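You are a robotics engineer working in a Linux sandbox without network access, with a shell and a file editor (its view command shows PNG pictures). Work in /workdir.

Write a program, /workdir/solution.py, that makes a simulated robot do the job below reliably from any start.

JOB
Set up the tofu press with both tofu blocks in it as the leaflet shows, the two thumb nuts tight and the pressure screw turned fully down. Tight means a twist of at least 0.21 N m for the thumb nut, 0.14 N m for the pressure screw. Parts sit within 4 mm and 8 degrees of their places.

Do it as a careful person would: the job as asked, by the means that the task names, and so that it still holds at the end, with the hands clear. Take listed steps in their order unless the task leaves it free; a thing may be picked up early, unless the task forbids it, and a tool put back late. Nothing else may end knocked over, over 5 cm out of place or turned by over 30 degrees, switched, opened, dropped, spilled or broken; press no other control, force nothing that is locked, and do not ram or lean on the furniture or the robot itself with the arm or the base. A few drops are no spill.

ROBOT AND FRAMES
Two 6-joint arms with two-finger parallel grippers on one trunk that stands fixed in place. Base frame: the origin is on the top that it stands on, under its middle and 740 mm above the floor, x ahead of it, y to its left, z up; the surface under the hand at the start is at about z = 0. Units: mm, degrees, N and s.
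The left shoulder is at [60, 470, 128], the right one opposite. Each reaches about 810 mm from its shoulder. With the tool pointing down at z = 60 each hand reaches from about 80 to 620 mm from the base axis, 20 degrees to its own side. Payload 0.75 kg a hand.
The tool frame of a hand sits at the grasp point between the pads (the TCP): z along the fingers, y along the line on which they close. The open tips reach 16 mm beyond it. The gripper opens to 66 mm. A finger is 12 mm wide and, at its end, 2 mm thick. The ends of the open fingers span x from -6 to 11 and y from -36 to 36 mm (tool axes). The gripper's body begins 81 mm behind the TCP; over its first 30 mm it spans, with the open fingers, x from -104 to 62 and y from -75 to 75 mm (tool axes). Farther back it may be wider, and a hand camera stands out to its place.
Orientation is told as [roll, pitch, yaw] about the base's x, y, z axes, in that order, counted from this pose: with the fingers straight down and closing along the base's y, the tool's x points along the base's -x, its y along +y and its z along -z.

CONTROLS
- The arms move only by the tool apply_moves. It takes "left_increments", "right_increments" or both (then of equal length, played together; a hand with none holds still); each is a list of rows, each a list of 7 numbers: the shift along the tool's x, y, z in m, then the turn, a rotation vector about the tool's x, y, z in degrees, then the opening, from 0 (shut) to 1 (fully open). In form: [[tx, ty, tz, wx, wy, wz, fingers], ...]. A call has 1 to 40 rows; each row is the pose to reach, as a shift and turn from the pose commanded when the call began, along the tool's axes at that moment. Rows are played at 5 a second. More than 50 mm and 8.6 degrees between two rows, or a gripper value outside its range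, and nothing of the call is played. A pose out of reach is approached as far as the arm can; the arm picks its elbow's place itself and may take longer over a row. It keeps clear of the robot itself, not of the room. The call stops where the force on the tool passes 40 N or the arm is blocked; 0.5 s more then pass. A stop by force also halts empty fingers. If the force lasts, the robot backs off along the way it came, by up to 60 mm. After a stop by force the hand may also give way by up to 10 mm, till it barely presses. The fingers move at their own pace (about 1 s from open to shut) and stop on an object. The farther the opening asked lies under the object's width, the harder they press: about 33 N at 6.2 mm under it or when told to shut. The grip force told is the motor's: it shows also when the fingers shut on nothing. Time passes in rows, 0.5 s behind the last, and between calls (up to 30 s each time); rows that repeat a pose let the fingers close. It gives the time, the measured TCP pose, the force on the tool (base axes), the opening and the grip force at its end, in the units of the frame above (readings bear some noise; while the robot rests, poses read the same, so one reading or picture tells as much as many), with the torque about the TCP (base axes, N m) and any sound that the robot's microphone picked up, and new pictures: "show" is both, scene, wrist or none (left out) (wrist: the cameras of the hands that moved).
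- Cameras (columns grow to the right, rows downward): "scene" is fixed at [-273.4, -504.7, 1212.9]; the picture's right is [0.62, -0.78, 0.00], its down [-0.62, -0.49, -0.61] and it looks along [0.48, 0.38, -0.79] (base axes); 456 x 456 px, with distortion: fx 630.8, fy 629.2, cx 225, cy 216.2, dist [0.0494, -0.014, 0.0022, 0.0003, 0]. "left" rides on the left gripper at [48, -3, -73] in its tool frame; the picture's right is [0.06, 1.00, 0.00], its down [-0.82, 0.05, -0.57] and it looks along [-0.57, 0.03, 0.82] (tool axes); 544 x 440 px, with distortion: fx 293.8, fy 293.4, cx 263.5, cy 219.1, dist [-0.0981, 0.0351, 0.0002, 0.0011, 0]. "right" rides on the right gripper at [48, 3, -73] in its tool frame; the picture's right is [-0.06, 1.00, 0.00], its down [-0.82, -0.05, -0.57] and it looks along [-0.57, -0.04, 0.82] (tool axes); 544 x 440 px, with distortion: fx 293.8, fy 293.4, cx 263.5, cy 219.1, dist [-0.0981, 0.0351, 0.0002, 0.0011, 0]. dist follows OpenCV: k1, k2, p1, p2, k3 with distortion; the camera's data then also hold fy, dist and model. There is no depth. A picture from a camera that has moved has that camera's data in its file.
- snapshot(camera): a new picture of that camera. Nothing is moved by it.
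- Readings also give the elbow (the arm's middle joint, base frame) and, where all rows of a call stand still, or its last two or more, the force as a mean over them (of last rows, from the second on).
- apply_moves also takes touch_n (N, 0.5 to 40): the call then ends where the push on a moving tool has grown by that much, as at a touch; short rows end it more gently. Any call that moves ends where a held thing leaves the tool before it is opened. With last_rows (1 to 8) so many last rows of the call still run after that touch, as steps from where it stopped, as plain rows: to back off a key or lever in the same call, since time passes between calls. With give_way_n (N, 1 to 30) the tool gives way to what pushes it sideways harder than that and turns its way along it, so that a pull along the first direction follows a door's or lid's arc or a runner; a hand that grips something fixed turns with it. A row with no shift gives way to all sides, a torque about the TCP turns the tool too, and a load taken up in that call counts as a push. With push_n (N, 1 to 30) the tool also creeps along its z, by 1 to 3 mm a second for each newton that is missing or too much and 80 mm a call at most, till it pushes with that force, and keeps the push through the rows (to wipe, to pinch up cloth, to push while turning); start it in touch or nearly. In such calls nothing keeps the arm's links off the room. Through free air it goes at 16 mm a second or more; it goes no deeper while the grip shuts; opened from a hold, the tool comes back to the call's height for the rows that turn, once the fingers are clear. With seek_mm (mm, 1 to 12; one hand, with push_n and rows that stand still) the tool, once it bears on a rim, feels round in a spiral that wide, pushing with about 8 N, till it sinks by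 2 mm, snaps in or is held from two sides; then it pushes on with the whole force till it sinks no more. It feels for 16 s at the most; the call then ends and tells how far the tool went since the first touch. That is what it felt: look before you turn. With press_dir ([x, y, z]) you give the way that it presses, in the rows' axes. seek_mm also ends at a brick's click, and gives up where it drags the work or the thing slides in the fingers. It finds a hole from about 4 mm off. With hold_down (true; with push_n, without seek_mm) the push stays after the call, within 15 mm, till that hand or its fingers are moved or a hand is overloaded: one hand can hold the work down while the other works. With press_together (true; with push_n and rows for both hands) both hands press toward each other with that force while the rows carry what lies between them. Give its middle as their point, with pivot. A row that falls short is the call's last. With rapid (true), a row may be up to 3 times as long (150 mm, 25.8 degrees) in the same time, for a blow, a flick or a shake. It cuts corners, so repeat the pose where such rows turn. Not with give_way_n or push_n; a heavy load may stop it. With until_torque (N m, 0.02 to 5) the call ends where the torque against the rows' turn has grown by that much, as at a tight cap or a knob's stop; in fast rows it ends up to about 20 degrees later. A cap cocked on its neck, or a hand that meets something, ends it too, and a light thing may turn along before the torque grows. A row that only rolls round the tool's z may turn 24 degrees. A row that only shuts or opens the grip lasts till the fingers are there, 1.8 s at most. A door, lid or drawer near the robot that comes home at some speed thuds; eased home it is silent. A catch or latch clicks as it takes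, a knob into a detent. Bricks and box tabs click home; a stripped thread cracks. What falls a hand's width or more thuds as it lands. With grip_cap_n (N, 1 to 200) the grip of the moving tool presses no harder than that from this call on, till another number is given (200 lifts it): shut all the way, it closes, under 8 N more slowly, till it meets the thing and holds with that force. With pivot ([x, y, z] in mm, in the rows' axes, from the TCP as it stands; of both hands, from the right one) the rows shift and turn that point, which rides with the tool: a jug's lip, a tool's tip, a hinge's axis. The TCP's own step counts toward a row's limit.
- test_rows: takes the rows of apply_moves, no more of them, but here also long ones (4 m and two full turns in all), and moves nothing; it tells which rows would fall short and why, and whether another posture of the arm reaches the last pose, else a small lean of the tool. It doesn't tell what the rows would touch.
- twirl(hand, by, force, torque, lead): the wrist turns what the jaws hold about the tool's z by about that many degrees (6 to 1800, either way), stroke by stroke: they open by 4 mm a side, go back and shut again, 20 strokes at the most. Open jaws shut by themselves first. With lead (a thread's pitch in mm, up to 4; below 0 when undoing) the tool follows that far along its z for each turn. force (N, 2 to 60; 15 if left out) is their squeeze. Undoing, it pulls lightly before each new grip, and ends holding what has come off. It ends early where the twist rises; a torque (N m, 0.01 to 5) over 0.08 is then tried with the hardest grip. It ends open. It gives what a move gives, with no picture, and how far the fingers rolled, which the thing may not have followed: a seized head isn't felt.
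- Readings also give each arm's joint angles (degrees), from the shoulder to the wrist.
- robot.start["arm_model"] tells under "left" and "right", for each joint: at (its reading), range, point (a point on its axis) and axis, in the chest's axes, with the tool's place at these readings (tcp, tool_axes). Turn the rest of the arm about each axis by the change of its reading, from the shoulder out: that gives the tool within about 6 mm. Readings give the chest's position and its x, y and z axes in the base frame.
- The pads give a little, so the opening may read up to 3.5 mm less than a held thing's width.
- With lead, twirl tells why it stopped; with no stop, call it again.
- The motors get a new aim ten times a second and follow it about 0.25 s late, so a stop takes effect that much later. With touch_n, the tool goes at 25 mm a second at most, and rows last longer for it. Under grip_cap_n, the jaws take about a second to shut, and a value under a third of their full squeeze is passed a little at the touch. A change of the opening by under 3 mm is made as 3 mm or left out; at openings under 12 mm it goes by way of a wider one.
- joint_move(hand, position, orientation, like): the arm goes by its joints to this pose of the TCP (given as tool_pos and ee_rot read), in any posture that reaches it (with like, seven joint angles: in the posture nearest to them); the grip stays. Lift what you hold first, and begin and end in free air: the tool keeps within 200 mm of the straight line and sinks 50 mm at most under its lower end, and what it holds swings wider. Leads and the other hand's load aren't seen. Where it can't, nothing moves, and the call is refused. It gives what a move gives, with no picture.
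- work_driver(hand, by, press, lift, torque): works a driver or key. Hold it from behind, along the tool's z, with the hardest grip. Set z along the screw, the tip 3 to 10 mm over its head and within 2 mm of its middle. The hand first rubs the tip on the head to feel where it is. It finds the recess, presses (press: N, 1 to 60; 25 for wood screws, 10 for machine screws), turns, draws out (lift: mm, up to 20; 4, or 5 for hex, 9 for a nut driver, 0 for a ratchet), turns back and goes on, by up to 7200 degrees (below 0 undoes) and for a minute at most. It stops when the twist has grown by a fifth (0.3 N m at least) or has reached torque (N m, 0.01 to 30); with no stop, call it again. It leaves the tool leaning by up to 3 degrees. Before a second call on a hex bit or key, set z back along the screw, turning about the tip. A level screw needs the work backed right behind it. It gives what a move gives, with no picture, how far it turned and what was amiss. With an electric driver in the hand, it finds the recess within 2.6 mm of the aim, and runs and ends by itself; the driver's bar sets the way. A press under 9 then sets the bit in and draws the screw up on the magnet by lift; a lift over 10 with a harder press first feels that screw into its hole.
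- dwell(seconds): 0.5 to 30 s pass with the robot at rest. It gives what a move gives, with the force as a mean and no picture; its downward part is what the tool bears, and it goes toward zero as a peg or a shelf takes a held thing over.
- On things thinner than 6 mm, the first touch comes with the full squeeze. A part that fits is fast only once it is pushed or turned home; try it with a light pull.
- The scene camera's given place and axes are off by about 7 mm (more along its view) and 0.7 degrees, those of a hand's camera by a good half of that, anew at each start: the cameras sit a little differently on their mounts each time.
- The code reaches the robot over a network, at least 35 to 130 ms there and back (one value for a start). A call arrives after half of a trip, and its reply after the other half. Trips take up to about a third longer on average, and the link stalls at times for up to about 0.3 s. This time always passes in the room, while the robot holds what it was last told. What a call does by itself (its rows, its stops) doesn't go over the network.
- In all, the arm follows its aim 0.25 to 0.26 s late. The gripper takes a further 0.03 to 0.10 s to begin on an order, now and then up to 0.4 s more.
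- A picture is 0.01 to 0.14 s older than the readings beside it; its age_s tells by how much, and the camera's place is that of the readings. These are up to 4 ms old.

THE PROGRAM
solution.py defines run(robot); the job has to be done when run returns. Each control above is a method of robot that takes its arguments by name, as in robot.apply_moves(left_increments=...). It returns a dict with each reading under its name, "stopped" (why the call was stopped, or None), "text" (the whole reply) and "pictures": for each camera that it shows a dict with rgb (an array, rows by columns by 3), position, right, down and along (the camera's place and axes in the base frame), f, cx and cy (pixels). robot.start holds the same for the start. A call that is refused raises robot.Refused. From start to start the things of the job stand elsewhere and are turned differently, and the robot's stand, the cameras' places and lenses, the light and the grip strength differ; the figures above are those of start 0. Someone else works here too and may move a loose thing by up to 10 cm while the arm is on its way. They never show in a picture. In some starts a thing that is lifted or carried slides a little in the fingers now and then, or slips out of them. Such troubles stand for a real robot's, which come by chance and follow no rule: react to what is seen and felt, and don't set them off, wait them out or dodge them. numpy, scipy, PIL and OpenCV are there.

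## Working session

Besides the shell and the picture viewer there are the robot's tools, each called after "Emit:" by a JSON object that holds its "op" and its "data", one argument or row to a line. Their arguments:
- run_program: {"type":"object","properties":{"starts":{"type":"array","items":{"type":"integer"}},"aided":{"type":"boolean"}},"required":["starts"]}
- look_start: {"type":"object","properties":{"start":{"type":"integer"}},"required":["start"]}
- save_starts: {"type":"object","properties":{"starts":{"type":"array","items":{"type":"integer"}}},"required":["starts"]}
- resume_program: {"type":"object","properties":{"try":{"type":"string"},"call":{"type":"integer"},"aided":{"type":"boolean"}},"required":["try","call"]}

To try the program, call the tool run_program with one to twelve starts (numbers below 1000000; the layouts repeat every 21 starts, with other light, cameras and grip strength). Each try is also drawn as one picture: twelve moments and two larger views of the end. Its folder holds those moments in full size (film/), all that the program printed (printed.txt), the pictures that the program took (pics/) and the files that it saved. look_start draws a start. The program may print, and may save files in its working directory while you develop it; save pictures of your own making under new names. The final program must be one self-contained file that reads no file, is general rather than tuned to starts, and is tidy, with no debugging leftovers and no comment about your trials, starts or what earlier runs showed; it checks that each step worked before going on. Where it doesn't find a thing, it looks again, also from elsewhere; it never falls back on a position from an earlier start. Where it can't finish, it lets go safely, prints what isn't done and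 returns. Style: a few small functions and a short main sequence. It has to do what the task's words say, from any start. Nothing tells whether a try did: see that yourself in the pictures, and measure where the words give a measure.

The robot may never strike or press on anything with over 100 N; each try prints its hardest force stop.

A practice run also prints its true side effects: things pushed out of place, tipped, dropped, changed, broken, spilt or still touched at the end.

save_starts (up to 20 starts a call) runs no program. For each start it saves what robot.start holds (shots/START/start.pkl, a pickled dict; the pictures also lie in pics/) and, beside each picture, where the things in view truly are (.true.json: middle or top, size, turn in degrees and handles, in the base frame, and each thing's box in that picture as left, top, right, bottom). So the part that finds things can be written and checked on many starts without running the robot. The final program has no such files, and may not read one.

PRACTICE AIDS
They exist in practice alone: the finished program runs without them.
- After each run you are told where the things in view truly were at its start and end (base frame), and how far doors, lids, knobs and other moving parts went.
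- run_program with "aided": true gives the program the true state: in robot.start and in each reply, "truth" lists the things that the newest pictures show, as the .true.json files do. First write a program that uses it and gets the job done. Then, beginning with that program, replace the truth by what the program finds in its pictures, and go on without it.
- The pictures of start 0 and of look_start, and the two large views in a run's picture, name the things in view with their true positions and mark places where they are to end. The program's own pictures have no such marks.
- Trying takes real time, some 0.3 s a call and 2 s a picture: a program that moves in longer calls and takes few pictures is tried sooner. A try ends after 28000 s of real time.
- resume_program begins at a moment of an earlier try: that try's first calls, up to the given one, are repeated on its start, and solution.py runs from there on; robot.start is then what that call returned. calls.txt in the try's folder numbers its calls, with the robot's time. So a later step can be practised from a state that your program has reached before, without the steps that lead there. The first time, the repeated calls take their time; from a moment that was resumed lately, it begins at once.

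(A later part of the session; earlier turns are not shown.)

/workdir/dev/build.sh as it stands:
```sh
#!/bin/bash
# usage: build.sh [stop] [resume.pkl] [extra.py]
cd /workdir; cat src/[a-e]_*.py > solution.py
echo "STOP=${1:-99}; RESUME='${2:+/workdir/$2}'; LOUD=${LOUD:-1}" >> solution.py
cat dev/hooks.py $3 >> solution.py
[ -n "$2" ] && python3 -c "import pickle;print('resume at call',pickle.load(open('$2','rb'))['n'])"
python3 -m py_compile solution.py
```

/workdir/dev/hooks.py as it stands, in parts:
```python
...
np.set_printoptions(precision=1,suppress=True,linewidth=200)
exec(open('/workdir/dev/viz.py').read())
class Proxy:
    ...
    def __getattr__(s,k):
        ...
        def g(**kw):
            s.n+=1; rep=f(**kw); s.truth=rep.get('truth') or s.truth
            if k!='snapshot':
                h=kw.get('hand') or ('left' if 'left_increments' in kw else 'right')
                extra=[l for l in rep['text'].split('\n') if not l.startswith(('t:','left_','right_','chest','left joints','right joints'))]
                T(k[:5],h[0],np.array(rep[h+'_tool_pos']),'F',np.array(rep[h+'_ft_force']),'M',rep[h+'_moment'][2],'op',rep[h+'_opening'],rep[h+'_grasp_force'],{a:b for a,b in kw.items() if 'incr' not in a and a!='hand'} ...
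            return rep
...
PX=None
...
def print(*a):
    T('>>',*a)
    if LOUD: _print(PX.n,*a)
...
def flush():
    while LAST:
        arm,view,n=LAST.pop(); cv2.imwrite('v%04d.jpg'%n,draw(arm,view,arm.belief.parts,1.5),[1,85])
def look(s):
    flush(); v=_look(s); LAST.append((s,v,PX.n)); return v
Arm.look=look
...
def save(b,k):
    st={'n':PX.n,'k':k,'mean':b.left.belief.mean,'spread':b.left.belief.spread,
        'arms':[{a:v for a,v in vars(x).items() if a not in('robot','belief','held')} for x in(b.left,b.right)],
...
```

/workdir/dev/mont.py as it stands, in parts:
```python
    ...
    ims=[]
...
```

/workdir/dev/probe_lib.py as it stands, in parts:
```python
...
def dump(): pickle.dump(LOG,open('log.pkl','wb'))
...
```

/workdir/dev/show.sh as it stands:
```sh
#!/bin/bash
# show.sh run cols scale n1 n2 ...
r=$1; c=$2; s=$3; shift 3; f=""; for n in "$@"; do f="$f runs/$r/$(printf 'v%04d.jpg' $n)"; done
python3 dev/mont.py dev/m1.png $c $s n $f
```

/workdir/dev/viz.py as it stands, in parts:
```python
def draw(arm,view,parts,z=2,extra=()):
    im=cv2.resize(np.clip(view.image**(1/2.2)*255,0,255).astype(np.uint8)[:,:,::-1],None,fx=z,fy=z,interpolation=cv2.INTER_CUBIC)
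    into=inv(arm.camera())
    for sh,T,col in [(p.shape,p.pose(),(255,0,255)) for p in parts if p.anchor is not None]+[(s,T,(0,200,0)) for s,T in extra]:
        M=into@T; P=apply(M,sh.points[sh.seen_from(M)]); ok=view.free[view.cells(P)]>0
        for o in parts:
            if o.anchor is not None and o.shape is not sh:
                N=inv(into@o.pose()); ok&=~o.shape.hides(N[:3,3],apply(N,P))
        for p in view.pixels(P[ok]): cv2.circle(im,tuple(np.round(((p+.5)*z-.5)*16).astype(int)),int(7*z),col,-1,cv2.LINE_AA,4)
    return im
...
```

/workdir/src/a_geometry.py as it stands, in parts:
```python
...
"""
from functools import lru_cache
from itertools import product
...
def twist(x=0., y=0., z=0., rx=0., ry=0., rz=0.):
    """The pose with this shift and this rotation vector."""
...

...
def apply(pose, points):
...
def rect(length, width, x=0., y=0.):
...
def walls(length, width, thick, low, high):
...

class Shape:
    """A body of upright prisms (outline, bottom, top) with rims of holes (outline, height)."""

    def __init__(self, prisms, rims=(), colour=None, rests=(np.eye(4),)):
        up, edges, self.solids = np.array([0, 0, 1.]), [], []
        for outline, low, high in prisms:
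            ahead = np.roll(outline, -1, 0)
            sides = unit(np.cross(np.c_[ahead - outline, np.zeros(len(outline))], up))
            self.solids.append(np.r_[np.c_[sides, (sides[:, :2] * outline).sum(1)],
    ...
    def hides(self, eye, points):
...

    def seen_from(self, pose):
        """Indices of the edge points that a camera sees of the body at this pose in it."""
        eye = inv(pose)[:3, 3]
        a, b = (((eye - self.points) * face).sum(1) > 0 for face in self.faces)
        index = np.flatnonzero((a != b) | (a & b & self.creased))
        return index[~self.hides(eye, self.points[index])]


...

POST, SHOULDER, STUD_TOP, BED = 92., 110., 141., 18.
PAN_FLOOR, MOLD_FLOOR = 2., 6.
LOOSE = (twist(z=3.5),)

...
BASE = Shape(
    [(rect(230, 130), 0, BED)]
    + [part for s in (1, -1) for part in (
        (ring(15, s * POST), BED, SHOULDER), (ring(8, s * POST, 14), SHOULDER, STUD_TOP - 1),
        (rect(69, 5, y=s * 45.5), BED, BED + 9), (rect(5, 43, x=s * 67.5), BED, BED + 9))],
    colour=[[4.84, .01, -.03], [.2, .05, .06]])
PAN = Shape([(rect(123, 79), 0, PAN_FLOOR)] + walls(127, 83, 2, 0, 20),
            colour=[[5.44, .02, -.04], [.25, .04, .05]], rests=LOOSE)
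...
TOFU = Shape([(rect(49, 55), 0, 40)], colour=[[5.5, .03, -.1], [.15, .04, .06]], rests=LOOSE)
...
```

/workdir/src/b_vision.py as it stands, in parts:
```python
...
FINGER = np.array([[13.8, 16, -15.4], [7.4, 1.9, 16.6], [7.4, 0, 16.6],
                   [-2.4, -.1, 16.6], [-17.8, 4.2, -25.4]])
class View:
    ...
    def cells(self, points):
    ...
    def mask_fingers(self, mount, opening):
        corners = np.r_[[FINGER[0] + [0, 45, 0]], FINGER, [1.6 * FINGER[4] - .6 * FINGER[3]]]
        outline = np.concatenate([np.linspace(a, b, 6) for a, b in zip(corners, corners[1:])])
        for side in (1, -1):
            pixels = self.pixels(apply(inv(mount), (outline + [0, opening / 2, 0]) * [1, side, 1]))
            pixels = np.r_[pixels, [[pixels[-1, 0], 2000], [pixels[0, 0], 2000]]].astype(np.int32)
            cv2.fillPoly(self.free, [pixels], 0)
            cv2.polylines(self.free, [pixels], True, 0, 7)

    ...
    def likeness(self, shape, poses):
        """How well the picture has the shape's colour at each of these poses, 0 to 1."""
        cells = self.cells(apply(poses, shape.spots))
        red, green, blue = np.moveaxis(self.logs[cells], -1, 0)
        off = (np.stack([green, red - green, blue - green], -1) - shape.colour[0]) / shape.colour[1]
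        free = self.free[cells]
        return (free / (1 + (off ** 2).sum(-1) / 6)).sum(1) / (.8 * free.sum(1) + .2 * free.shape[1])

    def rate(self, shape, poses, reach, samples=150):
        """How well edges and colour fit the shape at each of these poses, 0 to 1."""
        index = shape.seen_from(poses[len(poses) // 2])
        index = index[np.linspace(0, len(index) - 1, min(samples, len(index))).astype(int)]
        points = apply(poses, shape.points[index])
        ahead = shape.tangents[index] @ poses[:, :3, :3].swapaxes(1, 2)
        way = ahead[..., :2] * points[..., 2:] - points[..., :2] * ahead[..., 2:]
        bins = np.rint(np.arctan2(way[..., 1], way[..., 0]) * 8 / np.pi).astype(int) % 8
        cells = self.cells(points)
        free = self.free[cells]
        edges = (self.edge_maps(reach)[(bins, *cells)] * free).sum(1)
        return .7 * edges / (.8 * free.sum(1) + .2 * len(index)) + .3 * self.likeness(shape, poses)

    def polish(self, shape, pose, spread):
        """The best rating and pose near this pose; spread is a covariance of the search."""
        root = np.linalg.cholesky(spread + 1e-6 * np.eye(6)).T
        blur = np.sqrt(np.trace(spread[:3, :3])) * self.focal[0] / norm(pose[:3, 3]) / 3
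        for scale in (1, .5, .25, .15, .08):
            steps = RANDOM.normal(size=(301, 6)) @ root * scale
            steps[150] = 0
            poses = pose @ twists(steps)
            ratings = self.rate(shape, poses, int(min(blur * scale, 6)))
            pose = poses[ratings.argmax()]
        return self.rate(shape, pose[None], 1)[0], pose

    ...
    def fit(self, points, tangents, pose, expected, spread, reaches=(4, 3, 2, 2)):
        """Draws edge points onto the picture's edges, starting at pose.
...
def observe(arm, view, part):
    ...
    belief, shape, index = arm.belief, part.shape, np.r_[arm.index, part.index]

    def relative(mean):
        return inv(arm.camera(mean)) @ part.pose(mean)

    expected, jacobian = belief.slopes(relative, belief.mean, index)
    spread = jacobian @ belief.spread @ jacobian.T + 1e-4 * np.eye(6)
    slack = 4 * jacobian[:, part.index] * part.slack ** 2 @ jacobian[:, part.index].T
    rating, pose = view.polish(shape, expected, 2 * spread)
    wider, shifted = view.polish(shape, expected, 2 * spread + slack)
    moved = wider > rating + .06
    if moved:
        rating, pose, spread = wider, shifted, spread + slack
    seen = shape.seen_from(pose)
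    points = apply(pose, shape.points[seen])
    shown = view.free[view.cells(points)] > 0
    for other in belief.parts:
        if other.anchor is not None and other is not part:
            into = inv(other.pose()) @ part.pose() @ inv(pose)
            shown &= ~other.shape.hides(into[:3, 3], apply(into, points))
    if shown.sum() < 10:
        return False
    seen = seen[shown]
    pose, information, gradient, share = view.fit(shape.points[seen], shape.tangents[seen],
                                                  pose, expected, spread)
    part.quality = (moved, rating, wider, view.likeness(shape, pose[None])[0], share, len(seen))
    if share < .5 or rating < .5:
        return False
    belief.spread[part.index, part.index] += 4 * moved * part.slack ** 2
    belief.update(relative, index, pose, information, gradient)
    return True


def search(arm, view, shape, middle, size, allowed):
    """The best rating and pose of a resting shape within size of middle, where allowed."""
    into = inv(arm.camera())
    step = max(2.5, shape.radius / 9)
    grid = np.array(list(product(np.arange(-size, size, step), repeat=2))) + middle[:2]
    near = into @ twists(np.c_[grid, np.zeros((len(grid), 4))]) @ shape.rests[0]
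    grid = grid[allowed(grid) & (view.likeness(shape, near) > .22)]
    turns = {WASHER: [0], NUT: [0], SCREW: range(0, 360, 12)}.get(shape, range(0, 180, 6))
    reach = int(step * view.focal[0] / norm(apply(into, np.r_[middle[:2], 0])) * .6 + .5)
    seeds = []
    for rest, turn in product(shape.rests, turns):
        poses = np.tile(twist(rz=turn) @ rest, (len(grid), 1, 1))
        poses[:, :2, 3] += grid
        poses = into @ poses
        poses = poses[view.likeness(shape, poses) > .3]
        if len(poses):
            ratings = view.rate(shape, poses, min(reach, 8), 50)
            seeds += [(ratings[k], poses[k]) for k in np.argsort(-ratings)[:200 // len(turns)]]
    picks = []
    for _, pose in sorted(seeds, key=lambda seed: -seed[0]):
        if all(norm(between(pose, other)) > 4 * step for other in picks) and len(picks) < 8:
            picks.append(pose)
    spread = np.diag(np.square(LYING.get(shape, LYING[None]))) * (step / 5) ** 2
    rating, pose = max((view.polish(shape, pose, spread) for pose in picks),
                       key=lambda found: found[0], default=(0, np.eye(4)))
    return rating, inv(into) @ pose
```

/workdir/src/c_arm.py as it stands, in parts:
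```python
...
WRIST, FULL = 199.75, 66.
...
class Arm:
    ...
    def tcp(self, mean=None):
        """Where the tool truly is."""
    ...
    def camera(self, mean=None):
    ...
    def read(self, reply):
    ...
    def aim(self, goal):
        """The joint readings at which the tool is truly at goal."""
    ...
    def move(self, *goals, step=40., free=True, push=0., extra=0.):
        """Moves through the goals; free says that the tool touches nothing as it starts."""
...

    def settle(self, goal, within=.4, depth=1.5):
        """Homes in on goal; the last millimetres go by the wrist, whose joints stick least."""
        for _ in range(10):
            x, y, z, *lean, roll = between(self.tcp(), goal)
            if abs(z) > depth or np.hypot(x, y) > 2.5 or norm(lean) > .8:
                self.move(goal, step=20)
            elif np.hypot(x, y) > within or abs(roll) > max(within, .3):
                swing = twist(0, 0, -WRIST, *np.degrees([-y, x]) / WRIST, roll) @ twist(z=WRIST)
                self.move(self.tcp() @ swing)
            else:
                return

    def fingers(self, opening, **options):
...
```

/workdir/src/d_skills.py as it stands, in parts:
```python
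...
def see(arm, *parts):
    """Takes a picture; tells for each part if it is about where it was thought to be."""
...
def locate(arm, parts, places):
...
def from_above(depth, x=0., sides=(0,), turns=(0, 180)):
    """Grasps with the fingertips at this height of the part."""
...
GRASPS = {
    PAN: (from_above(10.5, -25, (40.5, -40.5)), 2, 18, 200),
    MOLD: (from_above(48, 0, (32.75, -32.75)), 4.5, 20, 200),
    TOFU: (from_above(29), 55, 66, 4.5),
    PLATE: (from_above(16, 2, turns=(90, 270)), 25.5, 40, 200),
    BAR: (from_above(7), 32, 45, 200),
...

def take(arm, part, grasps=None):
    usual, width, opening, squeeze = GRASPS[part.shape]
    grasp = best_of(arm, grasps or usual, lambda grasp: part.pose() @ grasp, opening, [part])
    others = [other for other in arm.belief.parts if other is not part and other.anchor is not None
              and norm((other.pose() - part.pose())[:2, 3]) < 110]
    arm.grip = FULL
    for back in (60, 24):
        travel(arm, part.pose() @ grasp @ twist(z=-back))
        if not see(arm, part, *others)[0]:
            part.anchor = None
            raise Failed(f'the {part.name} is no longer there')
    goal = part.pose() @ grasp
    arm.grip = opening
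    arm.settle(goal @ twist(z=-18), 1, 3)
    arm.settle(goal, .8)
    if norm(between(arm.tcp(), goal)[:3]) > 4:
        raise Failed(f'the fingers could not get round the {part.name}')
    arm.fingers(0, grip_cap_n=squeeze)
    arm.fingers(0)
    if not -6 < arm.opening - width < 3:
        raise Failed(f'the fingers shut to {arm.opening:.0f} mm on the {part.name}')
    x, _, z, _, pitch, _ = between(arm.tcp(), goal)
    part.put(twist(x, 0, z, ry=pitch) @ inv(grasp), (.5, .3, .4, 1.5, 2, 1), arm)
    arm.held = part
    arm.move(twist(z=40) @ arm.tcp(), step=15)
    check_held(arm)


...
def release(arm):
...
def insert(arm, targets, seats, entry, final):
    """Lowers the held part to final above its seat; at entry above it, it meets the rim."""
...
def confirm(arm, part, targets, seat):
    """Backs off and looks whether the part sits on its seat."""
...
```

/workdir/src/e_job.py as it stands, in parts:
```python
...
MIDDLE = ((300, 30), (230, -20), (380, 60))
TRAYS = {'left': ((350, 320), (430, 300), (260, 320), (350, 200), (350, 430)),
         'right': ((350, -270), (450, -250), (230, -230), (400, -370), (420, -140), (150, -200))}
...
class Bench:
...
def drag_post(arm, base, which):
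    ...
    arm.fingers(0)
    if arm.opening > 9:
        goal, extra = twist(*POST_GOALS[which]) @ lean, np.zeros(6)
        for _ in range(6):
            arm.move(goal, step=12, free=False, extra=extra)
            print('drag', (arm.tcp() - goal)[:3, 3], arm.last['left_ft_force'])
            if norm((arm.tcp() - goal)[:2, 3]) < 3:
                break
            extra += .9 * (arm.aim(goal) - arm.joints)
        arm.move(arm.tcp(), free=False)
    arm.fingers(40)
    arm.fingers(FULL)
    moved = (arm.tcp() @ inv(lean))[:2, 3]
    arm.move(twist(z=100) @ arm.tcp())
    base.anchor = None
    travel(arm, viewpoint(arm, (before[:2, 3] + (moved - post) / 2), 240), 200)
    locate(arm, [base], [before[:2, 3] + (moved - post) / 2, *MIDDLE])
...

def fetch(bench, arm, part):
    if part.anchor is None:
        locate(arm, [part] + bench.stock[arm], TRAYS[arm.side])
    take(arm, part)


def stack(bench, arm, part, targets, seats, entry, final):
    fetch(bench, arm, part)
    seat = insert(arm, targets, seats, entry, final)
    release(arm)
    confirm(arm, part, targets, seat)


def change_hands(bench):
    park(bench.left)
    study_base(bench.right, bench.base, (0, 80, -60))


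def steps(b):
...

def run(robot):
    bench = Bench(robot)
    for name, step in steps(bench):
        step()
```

View /workdir/dev/m1.png

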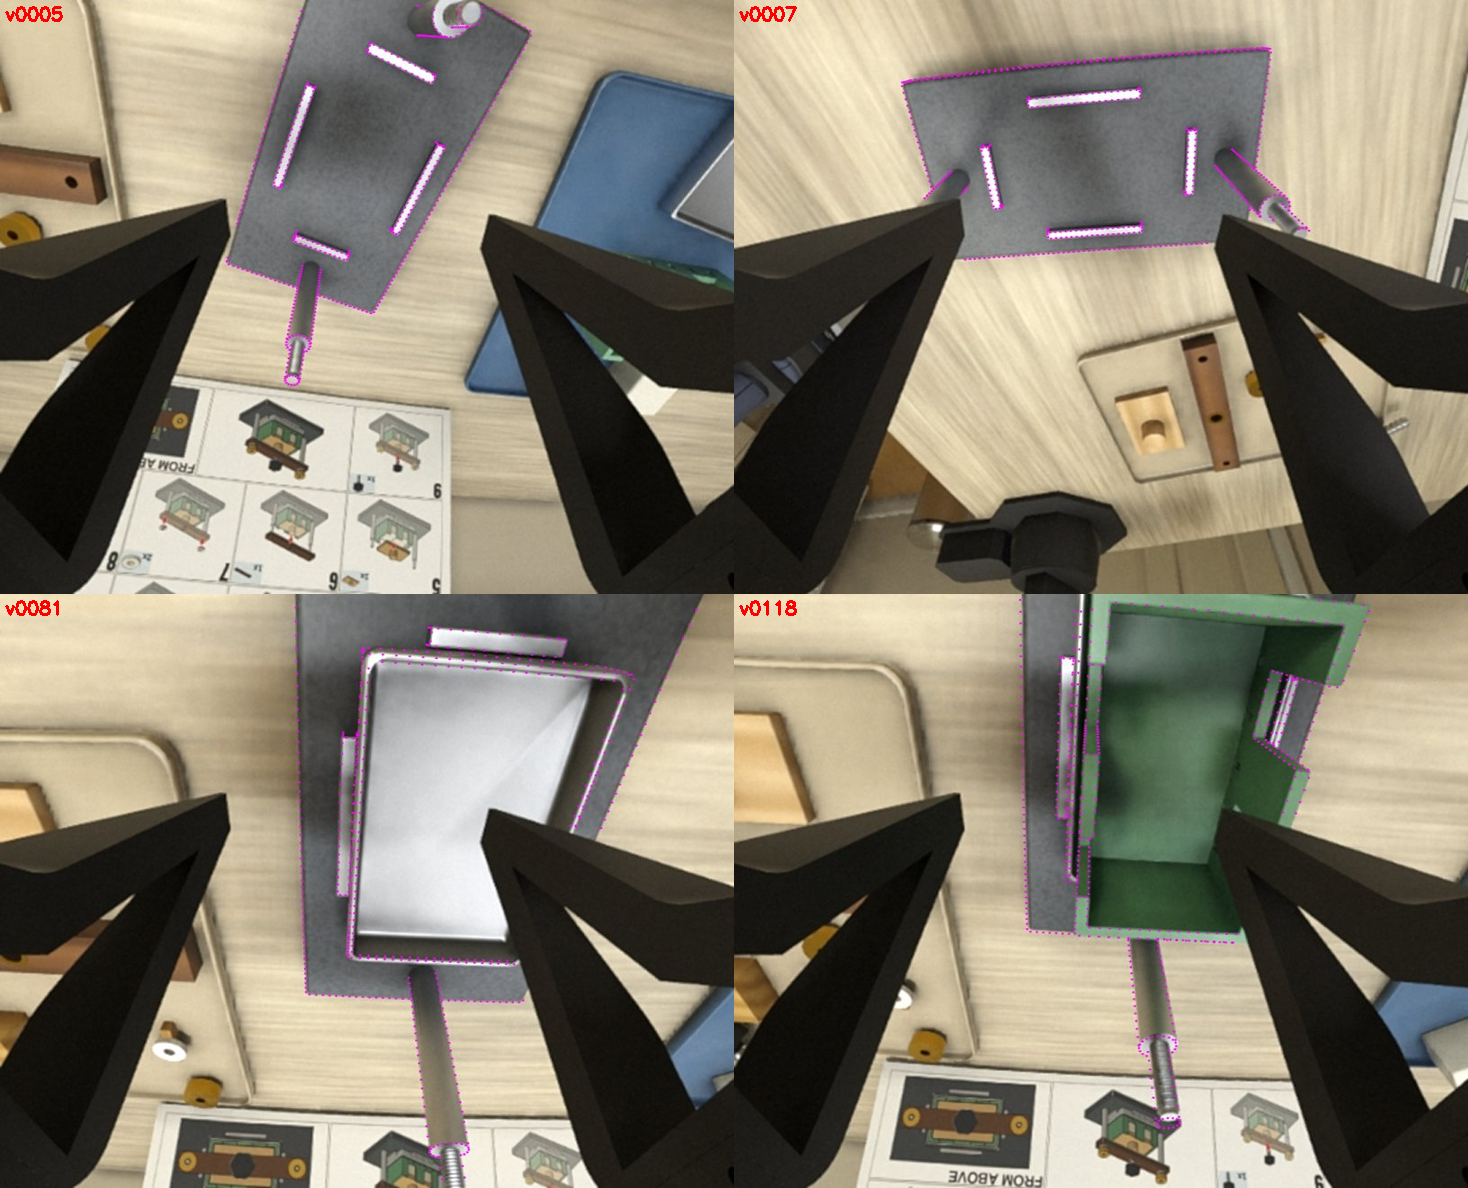

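```bash
cd /workdir; python3 - <<'E'
import re
def sub(f,a,b,n=1):
    s=open(f).read(); assert s.count(a)>=1,(f,a); open(f,'w').write(s.replace(a,b) if n==0 else s.replace(a,b,n))
A='src/a_geometry.py';B='src/b_vision.py';C='src/c_arm.py';D='src/d_skills.py';J='src/e_job.py'
sub(A,'from functools import lru_cache','from collections import namedtuple\nfrom functools import lru_cache')
sub(A,'class Shape:','Sight = namedtuple(\'Sight\', \'points tangents spots colour\')\n\n\nclass Shape:')
sub(A,'''    def seen_from(self, pose):
        """Indices of the edge points that a camera sees of the body at this pose in it."""
        eye = inv(pose)[:3, 3]
        a, b = (((eye - self.points) * face).sum(1) > 0 for face in self.faces)
        index = np.flatnonzero((a != b) | (a & b & self.creased))
        return index[~self.hides(eye, self.points[index])]
''','''    def seen_from(self, pose, covers=()):
        """What a camera sees of the body at this pose in it, among other (shape, pose) pairs."""
        eye, spots = inv(pose)[:3, 3], self.spots
        a, b = (((eye - self.points) * face).sum(1) > 0 for face in self.faces)
        index = np.flatnonzero((a != b) | (a & b & self.creased))
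        index = index[~self.hides(eye, self.points[index])]
        for shape, where in covers:
            eye, into = inv(where)[:3, 3], inv(where) @ pose
            index = index[~shape.hides(eye, apply(into, self.points[index]))]
            spots = spots[~shape.hides(eye, apply(into, spots))]
        return Sight(self.points[index], self.tangents[index], spots, self.colour)
''')
sub(A,'POST, SHOULDER, STUD_TOP, BED = 92., 110., 141., 18.\nPAN_FLOOR, MOLD_FLOOR = 2., 6.','POST, SHOULDER, STUD_TOP, BED = 92., 113., 141., 22.\nPAN_FLOOR, MOLD_FLOOR = 4., 6.')
sub(A,'(rect(230, 130), 0, BED)','(rect(230, 130), 4, BED)')
sub(A,'SHOULDER, STUD_TOP - 1)','SHOULDER, STUD_TOP - .3)')
sub(A,'LOOSE = (twist(z=3.5),)','LOOSE = (twist(z=4),)')
sub(B,"corners = np.r_[[FINGER[0] + [0, 45, 0]], FINGER,","corners = np.r_[[FINGER[0] + [0, 45, 0]], FINGER,")
sub(B,'''        return (free / (1 + (off ** 2).sum(-1) / 6)).sum(1) / (.8 * free.sum(1) + .2 * free.shape[1])
''','''        return ((free / (1 + (off ** 2).sum(-1) / 6)).sum(1) + .25) / (free.sum(1) + .75)
''')
sub(B,'''    def rate(self, shape, poses, reach, samples=150):
        """How well edges and colour fit the shape at each of these poses, 0 to 1."""
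        index = shape.seen_from(poses[len(poses) // 2])
        index = index[np.linspace(0, len(index) - 1, min(samples, len(index))).astype(int)]
        points = apply(poses, shape.points[index])
        ahead = shape.tangents[index] @ poses[:, :3, :3].swapaxes(1, 2)
''','''    def rate(self, sight, poses, reach, samples=150):
        """How well edges and colour fit the sight at each of these poses, 0 to 1."""
        thinned = slice(None, None, len(sight.points) // samples + 1)
        points = apply(poses, sight.points[thinned])
        ahead = sight.tangents[thinned] @ poses[:, :3, :3].swapaxes(1, 2)
''')
sub(B,'''        return .7 * edges / (.8 * free.sum(1) + .2 * len(index)) + .3 * self.likeness(shape, poses)
''','''        count = .85 * free.sum(1) + .15 * free.shape[1] + 1
        return .7 * edges / count + .3 * self.likeness(sight, poses)
''')
sub(B,'def polish(self, shape, pose, spread):','def polish(self, shape, pose, spread, covers=()):')
sub(B,"ratings = self.rate(shape, poses, int(min(blur * scale, 6)))","ratings = self.rate(shape.seen_from(pose, covers), poses, int(min(blur * scale, 6)))")
sub(B,"return self.rate(shape, pose[None], 1)[0], pose","return self.rate(shape.seen_from(pose, covers), pose[None], 1)[0], pose")
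sub(B,"ratings = view.rate(shape, poses, min(reach, 8), 50)","ratings = view.rate(shape.seen_from(poses[len(poses) // 2]), poses, min(reach, 8), 60)")
s=open(B).read(); i=s.index("    rating, pose = view.polish(shape, expected, 2 * spread)"); j=s.index("    part.quality")
s=s[:i]+'''    covers = [(other.shape, inv(arm.camera()) @ other.pose()) for other in belief.parts
              if other.anchor is not None and other is not part]
    rating, pose = view.polish(shape, expected, 2 * spread, covers)
    wider, shifted = view.polish(shape, expected, 2 * spread + slack, covers)
    moved = wider > rating + .06
    if moved:
        rating, pose, spread = wider, shifted, spread + slack
    sight = shape.seen_from(pose, covers)
    shown = view.free[view.cells(apply(pose, sight.points))] > 0
    if shown.sum() < 10:
        return False
    pose, information, gradient, share = view.fit(sight.points[shown], sight.tangents[shown],
                                                  pose, expected, spread)
'''+s[j:]
s=s.replace("view.likeness(shape, pose[None])[0], share, len(seen))","view.likeness(sight, pose[None])[0], share, shown.sum())")
open(B,'w').write(s)
sub(C,'def settle(self, goal, within=.4, depth=1.5):','def settle(self, goal, within=.5, depth=3.):')
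sub(D,'TOFU: (from_above(29), 55, 66, 4.5)','TOFU: (from_above(29), 50, 66, 3.5)')
sub(D,'if not -6 < arm.opening - width < 3:','if abs(arm.opening - width + 1) > (7 if part.shape is TOFU else 3):')
sub(J,'extra += .9 * (arm.aim(goal) - arm.joints)','extra += .55 * (arm.aim(goal) - arm.joints)')
sub('dev/viz.py','P=apply(M,sh.points[sh.seen_from(M)])','P=apply(M,sh.seen_from(M).points)')
E
dev/build.sh 7
```

```text
(no output)
```

Emit:
{"op": "run_program", "data": {
  "starts": [0],
  "aided": true
}}

```text
start 0: the program ran to its end; ended at 129 s after 75 calls; force stops 0; side effects: none; picture: runs/013_start0/film.png
truly, at the start (base frame, mm): tofu press base middle [290.0, 47.0, 71.0], turned -14.0 degrees; drip pan middle [257.0, 359.0, 14.0], turned 81.0 degrees; tofu mold middle [366.0, 327.0, 35.0], turned -90.0 degrees; tofu block middle [461.0, 372.0, 24.0], turned -90.0 degrees; tofu block middle [471.0, 295.0, 24.0], turned -139.0 degrees; pressing plate middle [263.0, -250.0, 19.0], turned -90.0 degrees; cross bar middle [333.0, -250.0, 12.0], turned -90.0 degrees; nylon washer middle [431.0, -180.0, 15.0], turned -90.0 degrees; nylon washer middle [431.0, -240.0, 15.0], turned -90.0 degrees; thumb nut middle [497.0, -170.0, 12.0], turned 57.0 degrees; thumb nut middle [385.0, -218.0, 12.0], turned 11.0 degrees; pressure screw middle [513.0, -337.0, 24.0], turned 29.0 degrees; blue prep tray middle [358.0, 317.0, 6.0], turned -90.0 degrees; beige prep tray middle [366.0, -250.0, 15.0], turned -90.0 degrees; tofu press leaflet middle [641.0, -15.0, 133.0], turned -91.0 degrees; napkin middle [322.0, 564.0, 17.0], its own corners [[263.0, 627.0, 1.0], [244.0, 487.0, 1.0], [401.0, 498.0, 1.0], [384.0, 644.0, 1.0]], 25% lying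 open
truly, at the end (base frame, mm): tofu press base middle [243.0, -8.0, 71.0], turned -1.0 degrees; drip pan middle [242.0, -11.0, 36.0], turned 178.0 degrees; tofu mold middle [366.0, 327.0, 35.0], turned -90.0 degrees; tofu block middle [461.0, 372.0, 24.0], turned -90.0 degrees; tofu block middle [471.0, 295.0, 24.0], turned -139.0 degrees; pressing plate middle [263.0, -250.0, 19.0], turned -90.0 degrees; cross bar middle [333.0, -250.0, 12.0], turned -90.0 degrees; nylon washer middle [431.0, -180.0, 15.0], turned -90.0 degrees; nylon washer middle [431.0, -240.0, 15.0], turned -90.0 degrees; thumb nut middle [497.0, -170.0, 12.0], turned 57.0 degrees; thumb nut middle [385.0, -218.0, 12.0], turned 11.0 degrees; pressure screw middle [513.0, -337.0, 24.0], turned 29.0 degrees; beige prep tray middle [366.0, -250.0, 15.0], turned -90.0 degrees; blue prep tray middle [358.0, 317.0, 6.0], turned -90.0 degrees; tofu press leaflet middle [641.0, -15.0, 133.0], turned -91.0 degrees
0 == step 0 base
7 posts [198.9  65.2 377.5  21.1]
14 drag [25.7 10.8 -1.6] [6.0, 14.9, 1.7]
15 drag [19.6  5.  -1.7] [8.9, 11.3, 0.4]
16 drag [-0.9  0.4 -1.2] [7.8, 2.7, -9.6]
23 posts [142.4  -9.3 324.9  14.4]
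30 drag [ 0.5  5.9 -3.6] [-8.0, 15.9, 1.8]
31 drag [ 1.1  4.6 -3.5] [-4.1, 11.8, -0.1]
32 drag [ 1.   3.4 -3.2] [-3.8, 9.1, -10.1]
33 drag [ 0.5  0.3 -2.1] [-0.4, 5.6, -8.9]
40 posts [148.9  -9.4 332.8 -11.8]
40 == step 1 drip pan
61 entered -0.9 [-0.2 -0.1]
69 entered -2.1 [0.1 0.2]
70 lowered 6.6 [ 0.3 -0.8]
75 drip pan off [ 0.4  3.   4.   2.1 -0.2 -0.7]
75 Traceback (most recent call last):
  File "solution.py", line 1020, in run
    save(b,k); print('== step',k,name); step()
                                        ~~~~^^
  File "solution.py", line 941, in <lambda>
    ('drip pan', lambda: stack(b, left, b.pan, [b.base], turned(twist(z=BED)), 9, 0)),
                         ~~~~~^^^^^^^^^^^^^^^^^^^^^^^^^^^^^^^^^^^^^^^^^^^^^^^^^^^^^^
  File "solution.py", line 929, in stack
    confirm(arm, part, targets, seat)
    ~~~~~~~^^^^^^^^^^^^^^^^^^^^^^^^^^
  File "solution.py", line 826, in confirm
    raise Failed(f'the {part.name} does not sit right')
<run_path>.Failed: the drip pan does not sit right
```

```bash
cd /workdir; sed -n '/^40 >> == step 1/,$p' runs/013_start0/trace.txt | cut -c1-200; ls runs/013_start0/v*; dev/show.sh 013_start0 2 0.9 51 53 55 75
```

```text
40 >> == step 1 drip pan
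41 apply l [314.5 337.2 262.4] F [ 4.3 -2.1  2.4] M -0.09 op 65.5 0.2 
42    search PAN 0.78 [255.5 359.2   0.5]
42    obs drip pan True 0.00 0.78 0.78 0.76 0.85 104.00 shift [-0.3 -0.3 -1.7  0.   0.   0.5] at [255.7 358.9  -1.3]
42    obs drip pan True 0.00 0.79 0.79 0.75 0.86 104.00 shift [ 0.  -0.1 -0.2  0.  -0.   0. ] at [255.8 358.8  -1.5]
42    search MOLD 0.85 [365.7 326.1   3. ]
42    obs mold True 0.00 0.85 0.86 0.79 0.93 401.00 shift [ 0.3  0.2  1.3  0.4  0.  -0.2] at [365.4 326.4   4.2]
42    search TOFU 0.89 [471.6 294.6   2.9]
42    obs tofu block True 0.00 0.89 0.89 0.92 0.96 111.00 shift [ 1.3 -2.  -2.7 -0.  -0.2  0.6] at [473.8 293.9   0.2]
42    search TOFU 0.86 [462.4 371.7   2.8]
42    obs tofu block True 0.00 0.86 0.86 0.92 0.97 71.00 shift [-0.1 -1.  -2.2 -0.2 -0.  -0.1] at [463.4 371.7   0.6]
43 apply l [220.4 388.6  81.5] F [-0.2 -1.2  1.2] M 0.04 op 65.5 0.1 
44    obs drip pan True 0.00 0.84 0.84 0.72 0.74 202.00 shift [-0.2  1.1  1.4  0.   0.1  0. ] at [255.  358.7   0.4]
45 apply l [221.1 388.5  50.7] F [0.2 0.6 3.3] M 0.06 op 65.5 0.0 
46    obs drip pan True 0.00 0.82 0.83 0.66 0.90 233.00 shift [-0.1  0.1  0.2 -0.   0.   0.1] at [254.8 358.6   0.5]
47 apply l [220.4 388.1  46.6] F [1.4 0.4 2.9] M -0.11 op 18.0 0.2 
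48 apply l [218.9 388.1  28.5] F [1.2 0.  0.5] M -0.06 op 18.0 0.0 
49 apply l [219.  388.3  27.7] F [0.9 0.1 3. ] M 0.02 op 2.3 33.0 {'grip_cap_n': 200}
50 apply l [219.  388.3  27.7] F [0.3 0.5 1.7] M 0.06 op 2.3 33.3 
51 apply l [218.5 387.8  68.1] F [ 1.1  2.  -4.3] M -0.02 op 2.3 32.6 
52    obs drip pan True 0.00 0.71 0.70 0.48 0.80 137.00 shift [ 0.1 -0.   1.1 -1.6 -0.1  0.2] at [253.8 359.2  42.3]
53 apply l [211.2 -54.4  89.1] F [0.3 0.  1.3] M -0.05 op 2.3 33.2 
54    obs base True 0.00 0.57 0.61 0.55 0.93 69.00 shift [-0.1  0.8 -0.  -0.  -0.   0. ] at [240.7  -9.3  -0.4]
54    obs drip pan True 1.00 0.79 0.79 0.74 0.76 159.00 shift [ 0.5 -1.4 -3.9 -0.  -5.4  1. ] at [237.3 -10.8  60.4]
55 apply l [210.1 -52.4  60.5] F [  2.7 -10.6  -1.5] M -0.02 op 2.3 32.6 
56    obs base True 0.00 0.51 0.46 0.44 0.84 74.00 shift [-0.  0.  0.  0. -0. -0.] at [240.7  -9.2  -0.4]
56    obs drip pan True 0.00 0.77 0.77 0.75 0.71 130.00 shift [-0.  0.  0. -0.  0. -0.] at [239.1  -8.8  34. ]
57 apply l [211.3 -52.   60.9] F [ 1.7 -5.  -2.2] M -0.02 op 2.3 32.9 
58 apply l [211.4 -52.5  61.1] F [ 2.7 -6.8 -2.3] M 0.05 op 2.3 32.8 
59 apply l [211.3 -53.3  61.1] F [ 3.1 -8.2 -2. ] M 0.06 op 2.3 32.7 
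60 apply l [211.  -52.8  61.2] F [ 3.6 -9.4 -1.9] M -0.08 op 2.3 32.8 
61 apply l [210.9 -52.7  56.2] F [ 0.7 -0.7  0.7] M -0.05 op 2.3 33.0 
61 >> entered -0.9 [-0.2 -0.1]
62 apply l [210.6 -51.2  63.1] F [ 1.1 -0.3 -4.2] M -0.04 op 2.3 33.2 
63    obs base False 0.00 0.47 0.51 0.25 0.84 69.00 shift [ 0.  0.  0.  0.  0. -0.] at [240.7  -9.2  -0.4]
63    obs drip pan True 0.00 0.76 0.77 0.74 0.71 129.00 shift [-0. -0. -0. -0.  0. -0.] at [240.   -7.6  36.5]
64 apply l [211.2 -53.5  65.7] F [ 0.3  1.7 -3.1] M 0.04 op 2.3 32.7 
65 apply l [210.7 -53.2  61.6] F [ 0.7 -1.7  1.3] M 0.08 op 2.3 32.8 
66 apply l [211.4 -52.7  61.4] F [ 0.  -1.3  0.3] M 0.05 op 2.3 33.3 
67 apply l [211.4 -52.5  61.2] F [ 0.1 -1.2  0.8] M 0.03 op 2.3 33.2 
68 apply l [211.2 -52.4  60.9] F [-0.1 -1.1 -0.4] M 0.04 op 2.3 33.0 
69 apply l [211.2 -52.3  55.1] F [ 0.7 -1.1  0.7] M -0.09 op 2.3 32.8 
69 >> entered -2.1 [0.1 0.2]
70 apply l [211.4 -53.3  54.8] F [ 0.1 -2.6 10.4] M 0.0 op 2.3 33.5 
70 >> lowered 6.6 [ 0.3 -0.8]
71 apply l [210.6 -53.1  52.6] F [0.2 0.4 1. ] M -0.05 op 18.3 0.1 
72 apply l [210.6 -53.   52.3] F [-0.1  0.4  2.5] M -0.03 op 18.3 0.0 
73 apply l [211.2 -52.9  97.4] F [-0.6 -0.2 -3. ] M 0.02 op 18.3 0.1 
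74 apply l [211.9 -54.9 100.5] F [ 2.4 -8.2 -1. ] M 0.03 op 66.1 0.0 
75    obs base True 0.00 0.76 0.75 0.53 0.88 254.00 shift [-0.   0.2  0.  -0.   0.   0. ] at [240.7  -9.1  -0.4]
75    obs drip pan True 0.00 0.83 0.81 0.77 0.74 201.00 shift [ 0.1  2.1  3.9  2.2 -0.2 -0.6] at [240.6 -11.5  25.6]
75 >> drip pan off [ 0.4  3.   4.   2.1 -0.2 -0.7]
runs/013_start0/v0003.jpg
runs/013_start0/v0005.jpg
runs/013_start0/v0007.jpg
runs/013_start0/v0009.jpg
runs/013_start0/v0023.jpg
runs/013_start0/v0025.jpg
runs/013_start0/v0040.jpg
runs/013_start0/v0042.jpg
runs/013_start0/v0044.jpg
runs/013_start0/v0046.jpg
runs/013_start0/v0052.jpg
runs/013_start0/v0054.jpg
runs/013_start0/v0056.jpg
runs/013_start0/v0063.jpg
runs/013_start0/v0075.jpg[ WARN:0@0.010] global loadsave.cpp:275 findDecoder imread_('runs/013_start0/v0051.jpg'): can't open/read file: check file path/integrity
Traceback (most recent call last):
  File "/workdir/dev/mont.py", line 15, in <module>
    mont(sys.argv[5:],sys.argv[1],int(sys.argv[2]),float(sys.argv[3]),sys.argv[4]=='r')
    ~~~~^^^^^^^^^^^^^^^^^^^^^^^^^^^^^^^^^^^^^^^^^^^^^^^^^^^^^^^^^^^^^^^^^^^^^^^^^^^^^^^
  File "/workdir/dev/mont.py", line 7, in mont
    im=cv2.resize(im,None,fx=scale,fy=scale,interpolation=cv2.INTER_CUBIC)
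cv2.error: OpenCV(4.12.0) /io/opencv/modules/imgproc/src/resize.cpp:4208: error: (-215:Assertion failed) !ssize.empty() in function 'resize'
```

```bash
cd /workdir; dev/show.sh 013_start0 2 0.9 46 52 56 75
```

```text
(no output)
```

View /workdir/dev/m1.png

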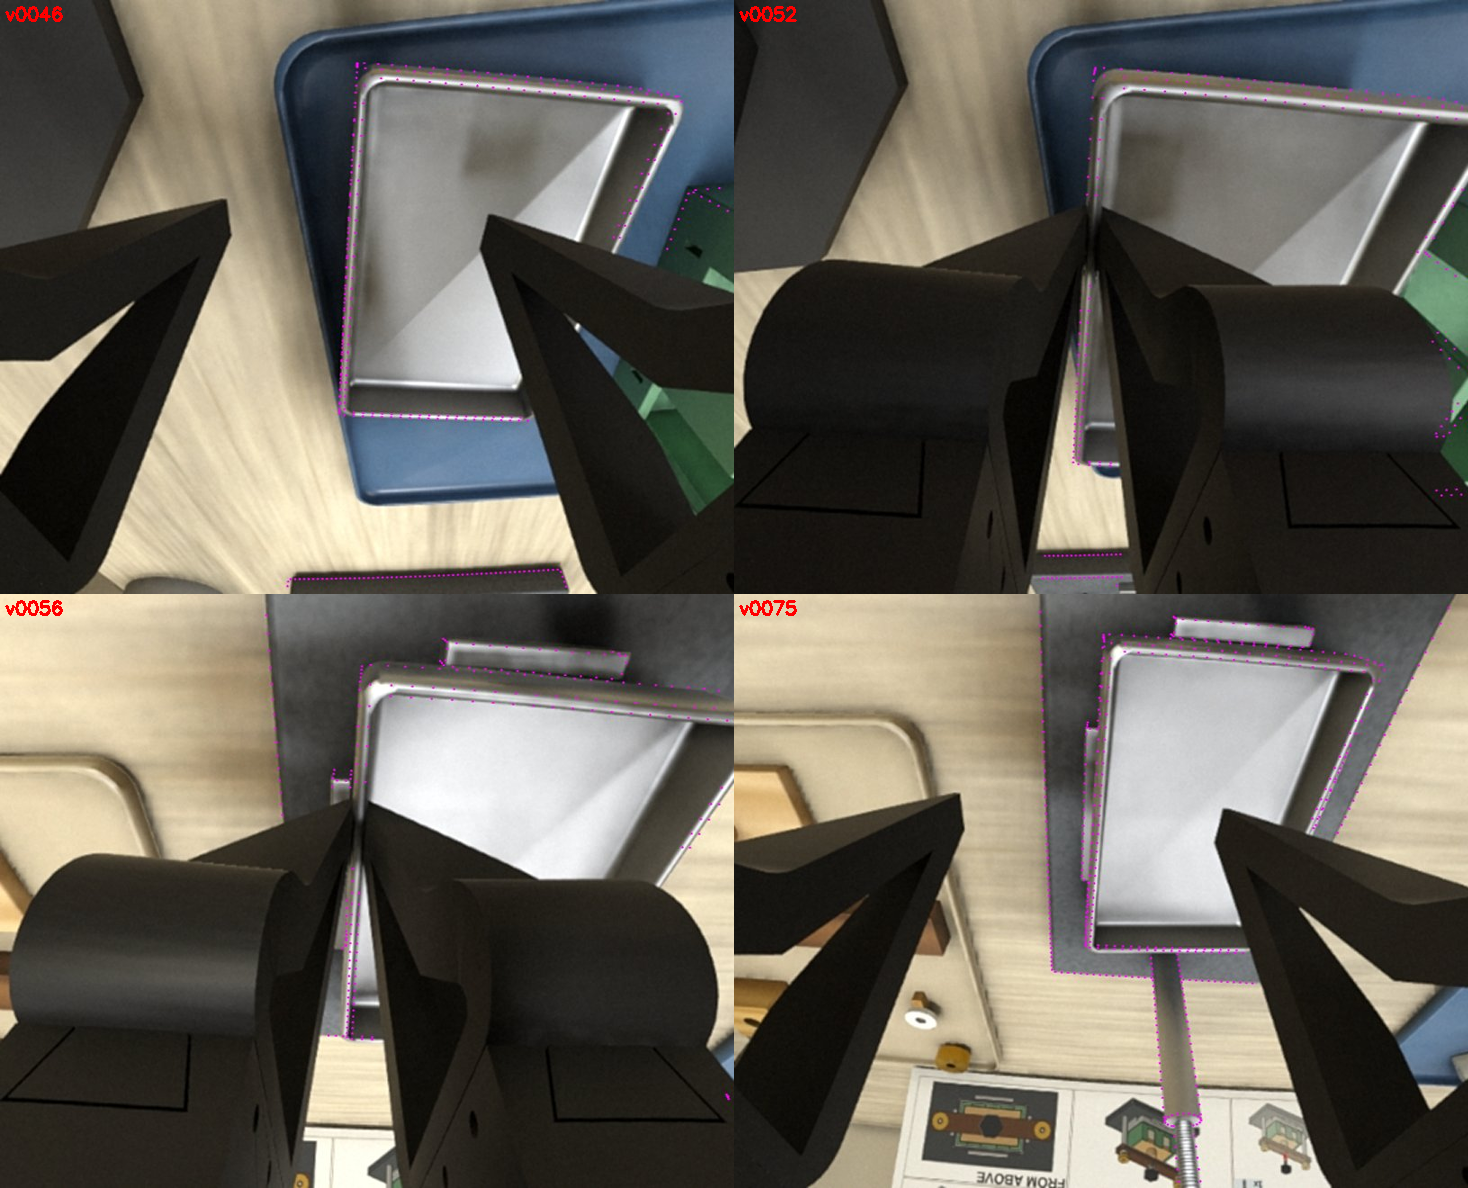

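```bash
cd /workdir; ls runs/013_start0/pics/*left.png; python3 - <<'E'
import cv2,glob,numpy as np
f=sorted(glob.glob('runs/013_start0/pics/*left.png'))
a=cv2.imread(f[10]); b=cv2.imread(f[-1])
A=cv2.resize(a[30:330,230:530],None,fx=3,fy=3,interpolation=cv2.INTER_CUBIC)
B=cv2.resize(b[0:300,220:520],None,fx=3,fy=3,interpolation=cv2.INTER_CUBIC)
cv2.imwrite('dev/m1.png',np.hstack([A,B]))
E
```

```text
runs/013_start0/pics/000_left.png
runs/013_start0/pics/004_left.png
runs/013_start0/pics/007_left.png
runs/013_start0/pics/010_left.png
runs/013_start0/pics/012_left.png
runs/013_start0/pics/030_left.png
runs/013_start0/pics/032_left.png
runs/013_start0/pics/051_left.png
runs/013_start0/pics/054_left.png
runs/013_start0/pics/057_left.png
runs/013_start0/pics/059_left.png
runs/013_start0/pics/066_left.png
runs/013_start0/pics/069_left.png
runs/013_start0/pics/071_left.png
runs/013_start0/pics/079_left.png
runs/013_start0/pics/093_left.png
```

View /workdir/dev/m1.png

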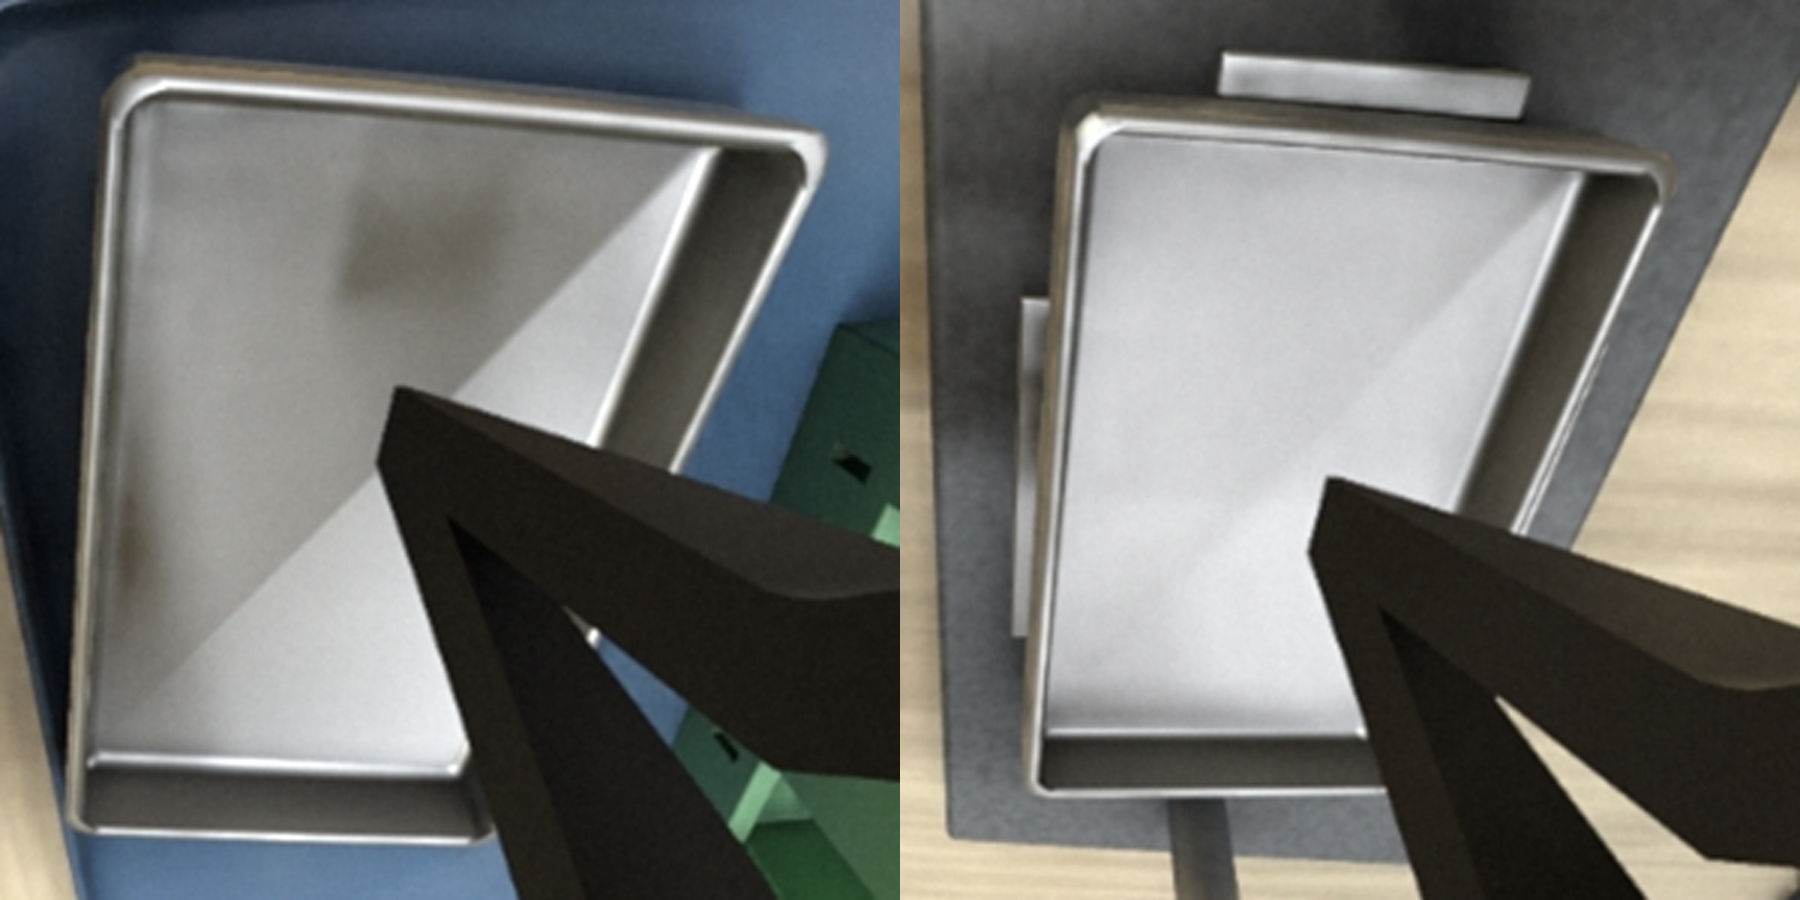

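```bash
cd /workdir; cat > dev/ed.py <<'E'
A='/workdir/src/a_geometry.py';B='/workdir/src/b_vision.py';C='/workdir/src/c_arm.py';D='/workdir/src/d_skills.py';J='/workdir/src/e_job.py';H='/workdir/dev/hooks.py'
def sub(f,a,b,n=1):
    s=open(f).read(); assert s.count(a)>=1,(f,a); open(f,'w').write(s.replace(a,b) if n==0 else s.replace(a,b,n))
def cut(f,a,b,new):
    s=open(f).read(); i=s.index(a); j=s.index(b,i) if b else len(s); open(f,'w').write(s[:i]+new+s[j:])
E
python3 - <<'E'
exec(open('dev/ed.py').read())
cut(J,'def fetch(','def change_hands','''def fetch(bench, arm, part):
    if arm.held is part:
        return
    if part.anchor is None:
        locate(arm, [part] + bench.stock[arm], TRAYS[arm.side] + MIDDLE)
    take(arm, part)


def stack(bench, arm, part, targets, seats, entry, final):
    fetch(bench, arm, part)
    seat = insert(arm, targets, seats, entry, final)
    release(arm)
    confirm(arm, part, targets, seat)


''')
cut(J,'def run(robot)',None,'''def recover(arm):
    """Gets the hand clear, keeping a part only if it is still seen in the fingers."""
    if arm.held is None:
        arm.fingers(min(arm.opening + 12, FULL))
    if arm.tcp()[2, 3] < 200:
        arm.move(twist(z=50) @ arm.tcp(), step=15)
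    if arm.held and not (grips(arm, arm.held) and see(arm, arm.held)[0]):
        part = arm.held
        release(arm)
        part.anchor = None


def manage(bench, name, step):
    for _ in range(4):
        try:
            step()
            return True
        except Failed as why:
            print(f'{name}: {why}')
            for arm in (bench.left, bench.right):
                recover(arm)
    return False


def run(robot):
    bench = Bench(robot)
    for name, step in steps(bench):
        if not manage(bench, name, step):
            break
''')
sub(D,'''    if abs(arm.opening - width + 1) > (7 if part.shape is TOFU else 3):''','''    if not grips(arm, part):''')
sub(D,'def take(','''def grips(arm, part):
    return abs(arm.opening - GRASPS[part.shape][1] + .5) < {TOFU: 8, PAN: 1.2}.get(part.shape, 3)


def take(''')
sub(H,"save(b,k); print('== step',k,name); step()","save(b,k); print('== step',k,name)\n            if not manage(b,name,step): break")
sub(H,"arm,view,n=LAST.pop();","arm,view,n,pic,truth=LAST.pop(); pickle.dump(dict(n=n,pic=pic,truth=truth,side=arm.side,cam=arm.camera(),tcp=arm.tcp(),mount=arm.mount,opening=arm.opening,parts=[(p.name,p.pose(),bool(p.holder)) for p in arm.belief.parts if p.anchor is not None]),open('l%04d.pkl'%n,'wb'));")
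sub(H,"LAST.append((s,v,PX.n))","LAST.append((s,v,PX.n,PX.pic,PX.truth))")
sub(H,"            if k!='snapshot':","            if k=='snapshot': s.pic=rep['pictures'][kw['camera']]\n            else:")
sub(A,"PAN = Shape([(rect(123, 79), 0, PAN_FLOOR)] + walls(127, 83, 2, 0, 20),","PAN = Shape([(rect(123.4, 79.4), 0, PAN_FLOOR)] + walls(126, 82, 1.3, 0, 19.7),")
E
LOUD=0 dev/build.sh 7
```

```text
(no output)
```

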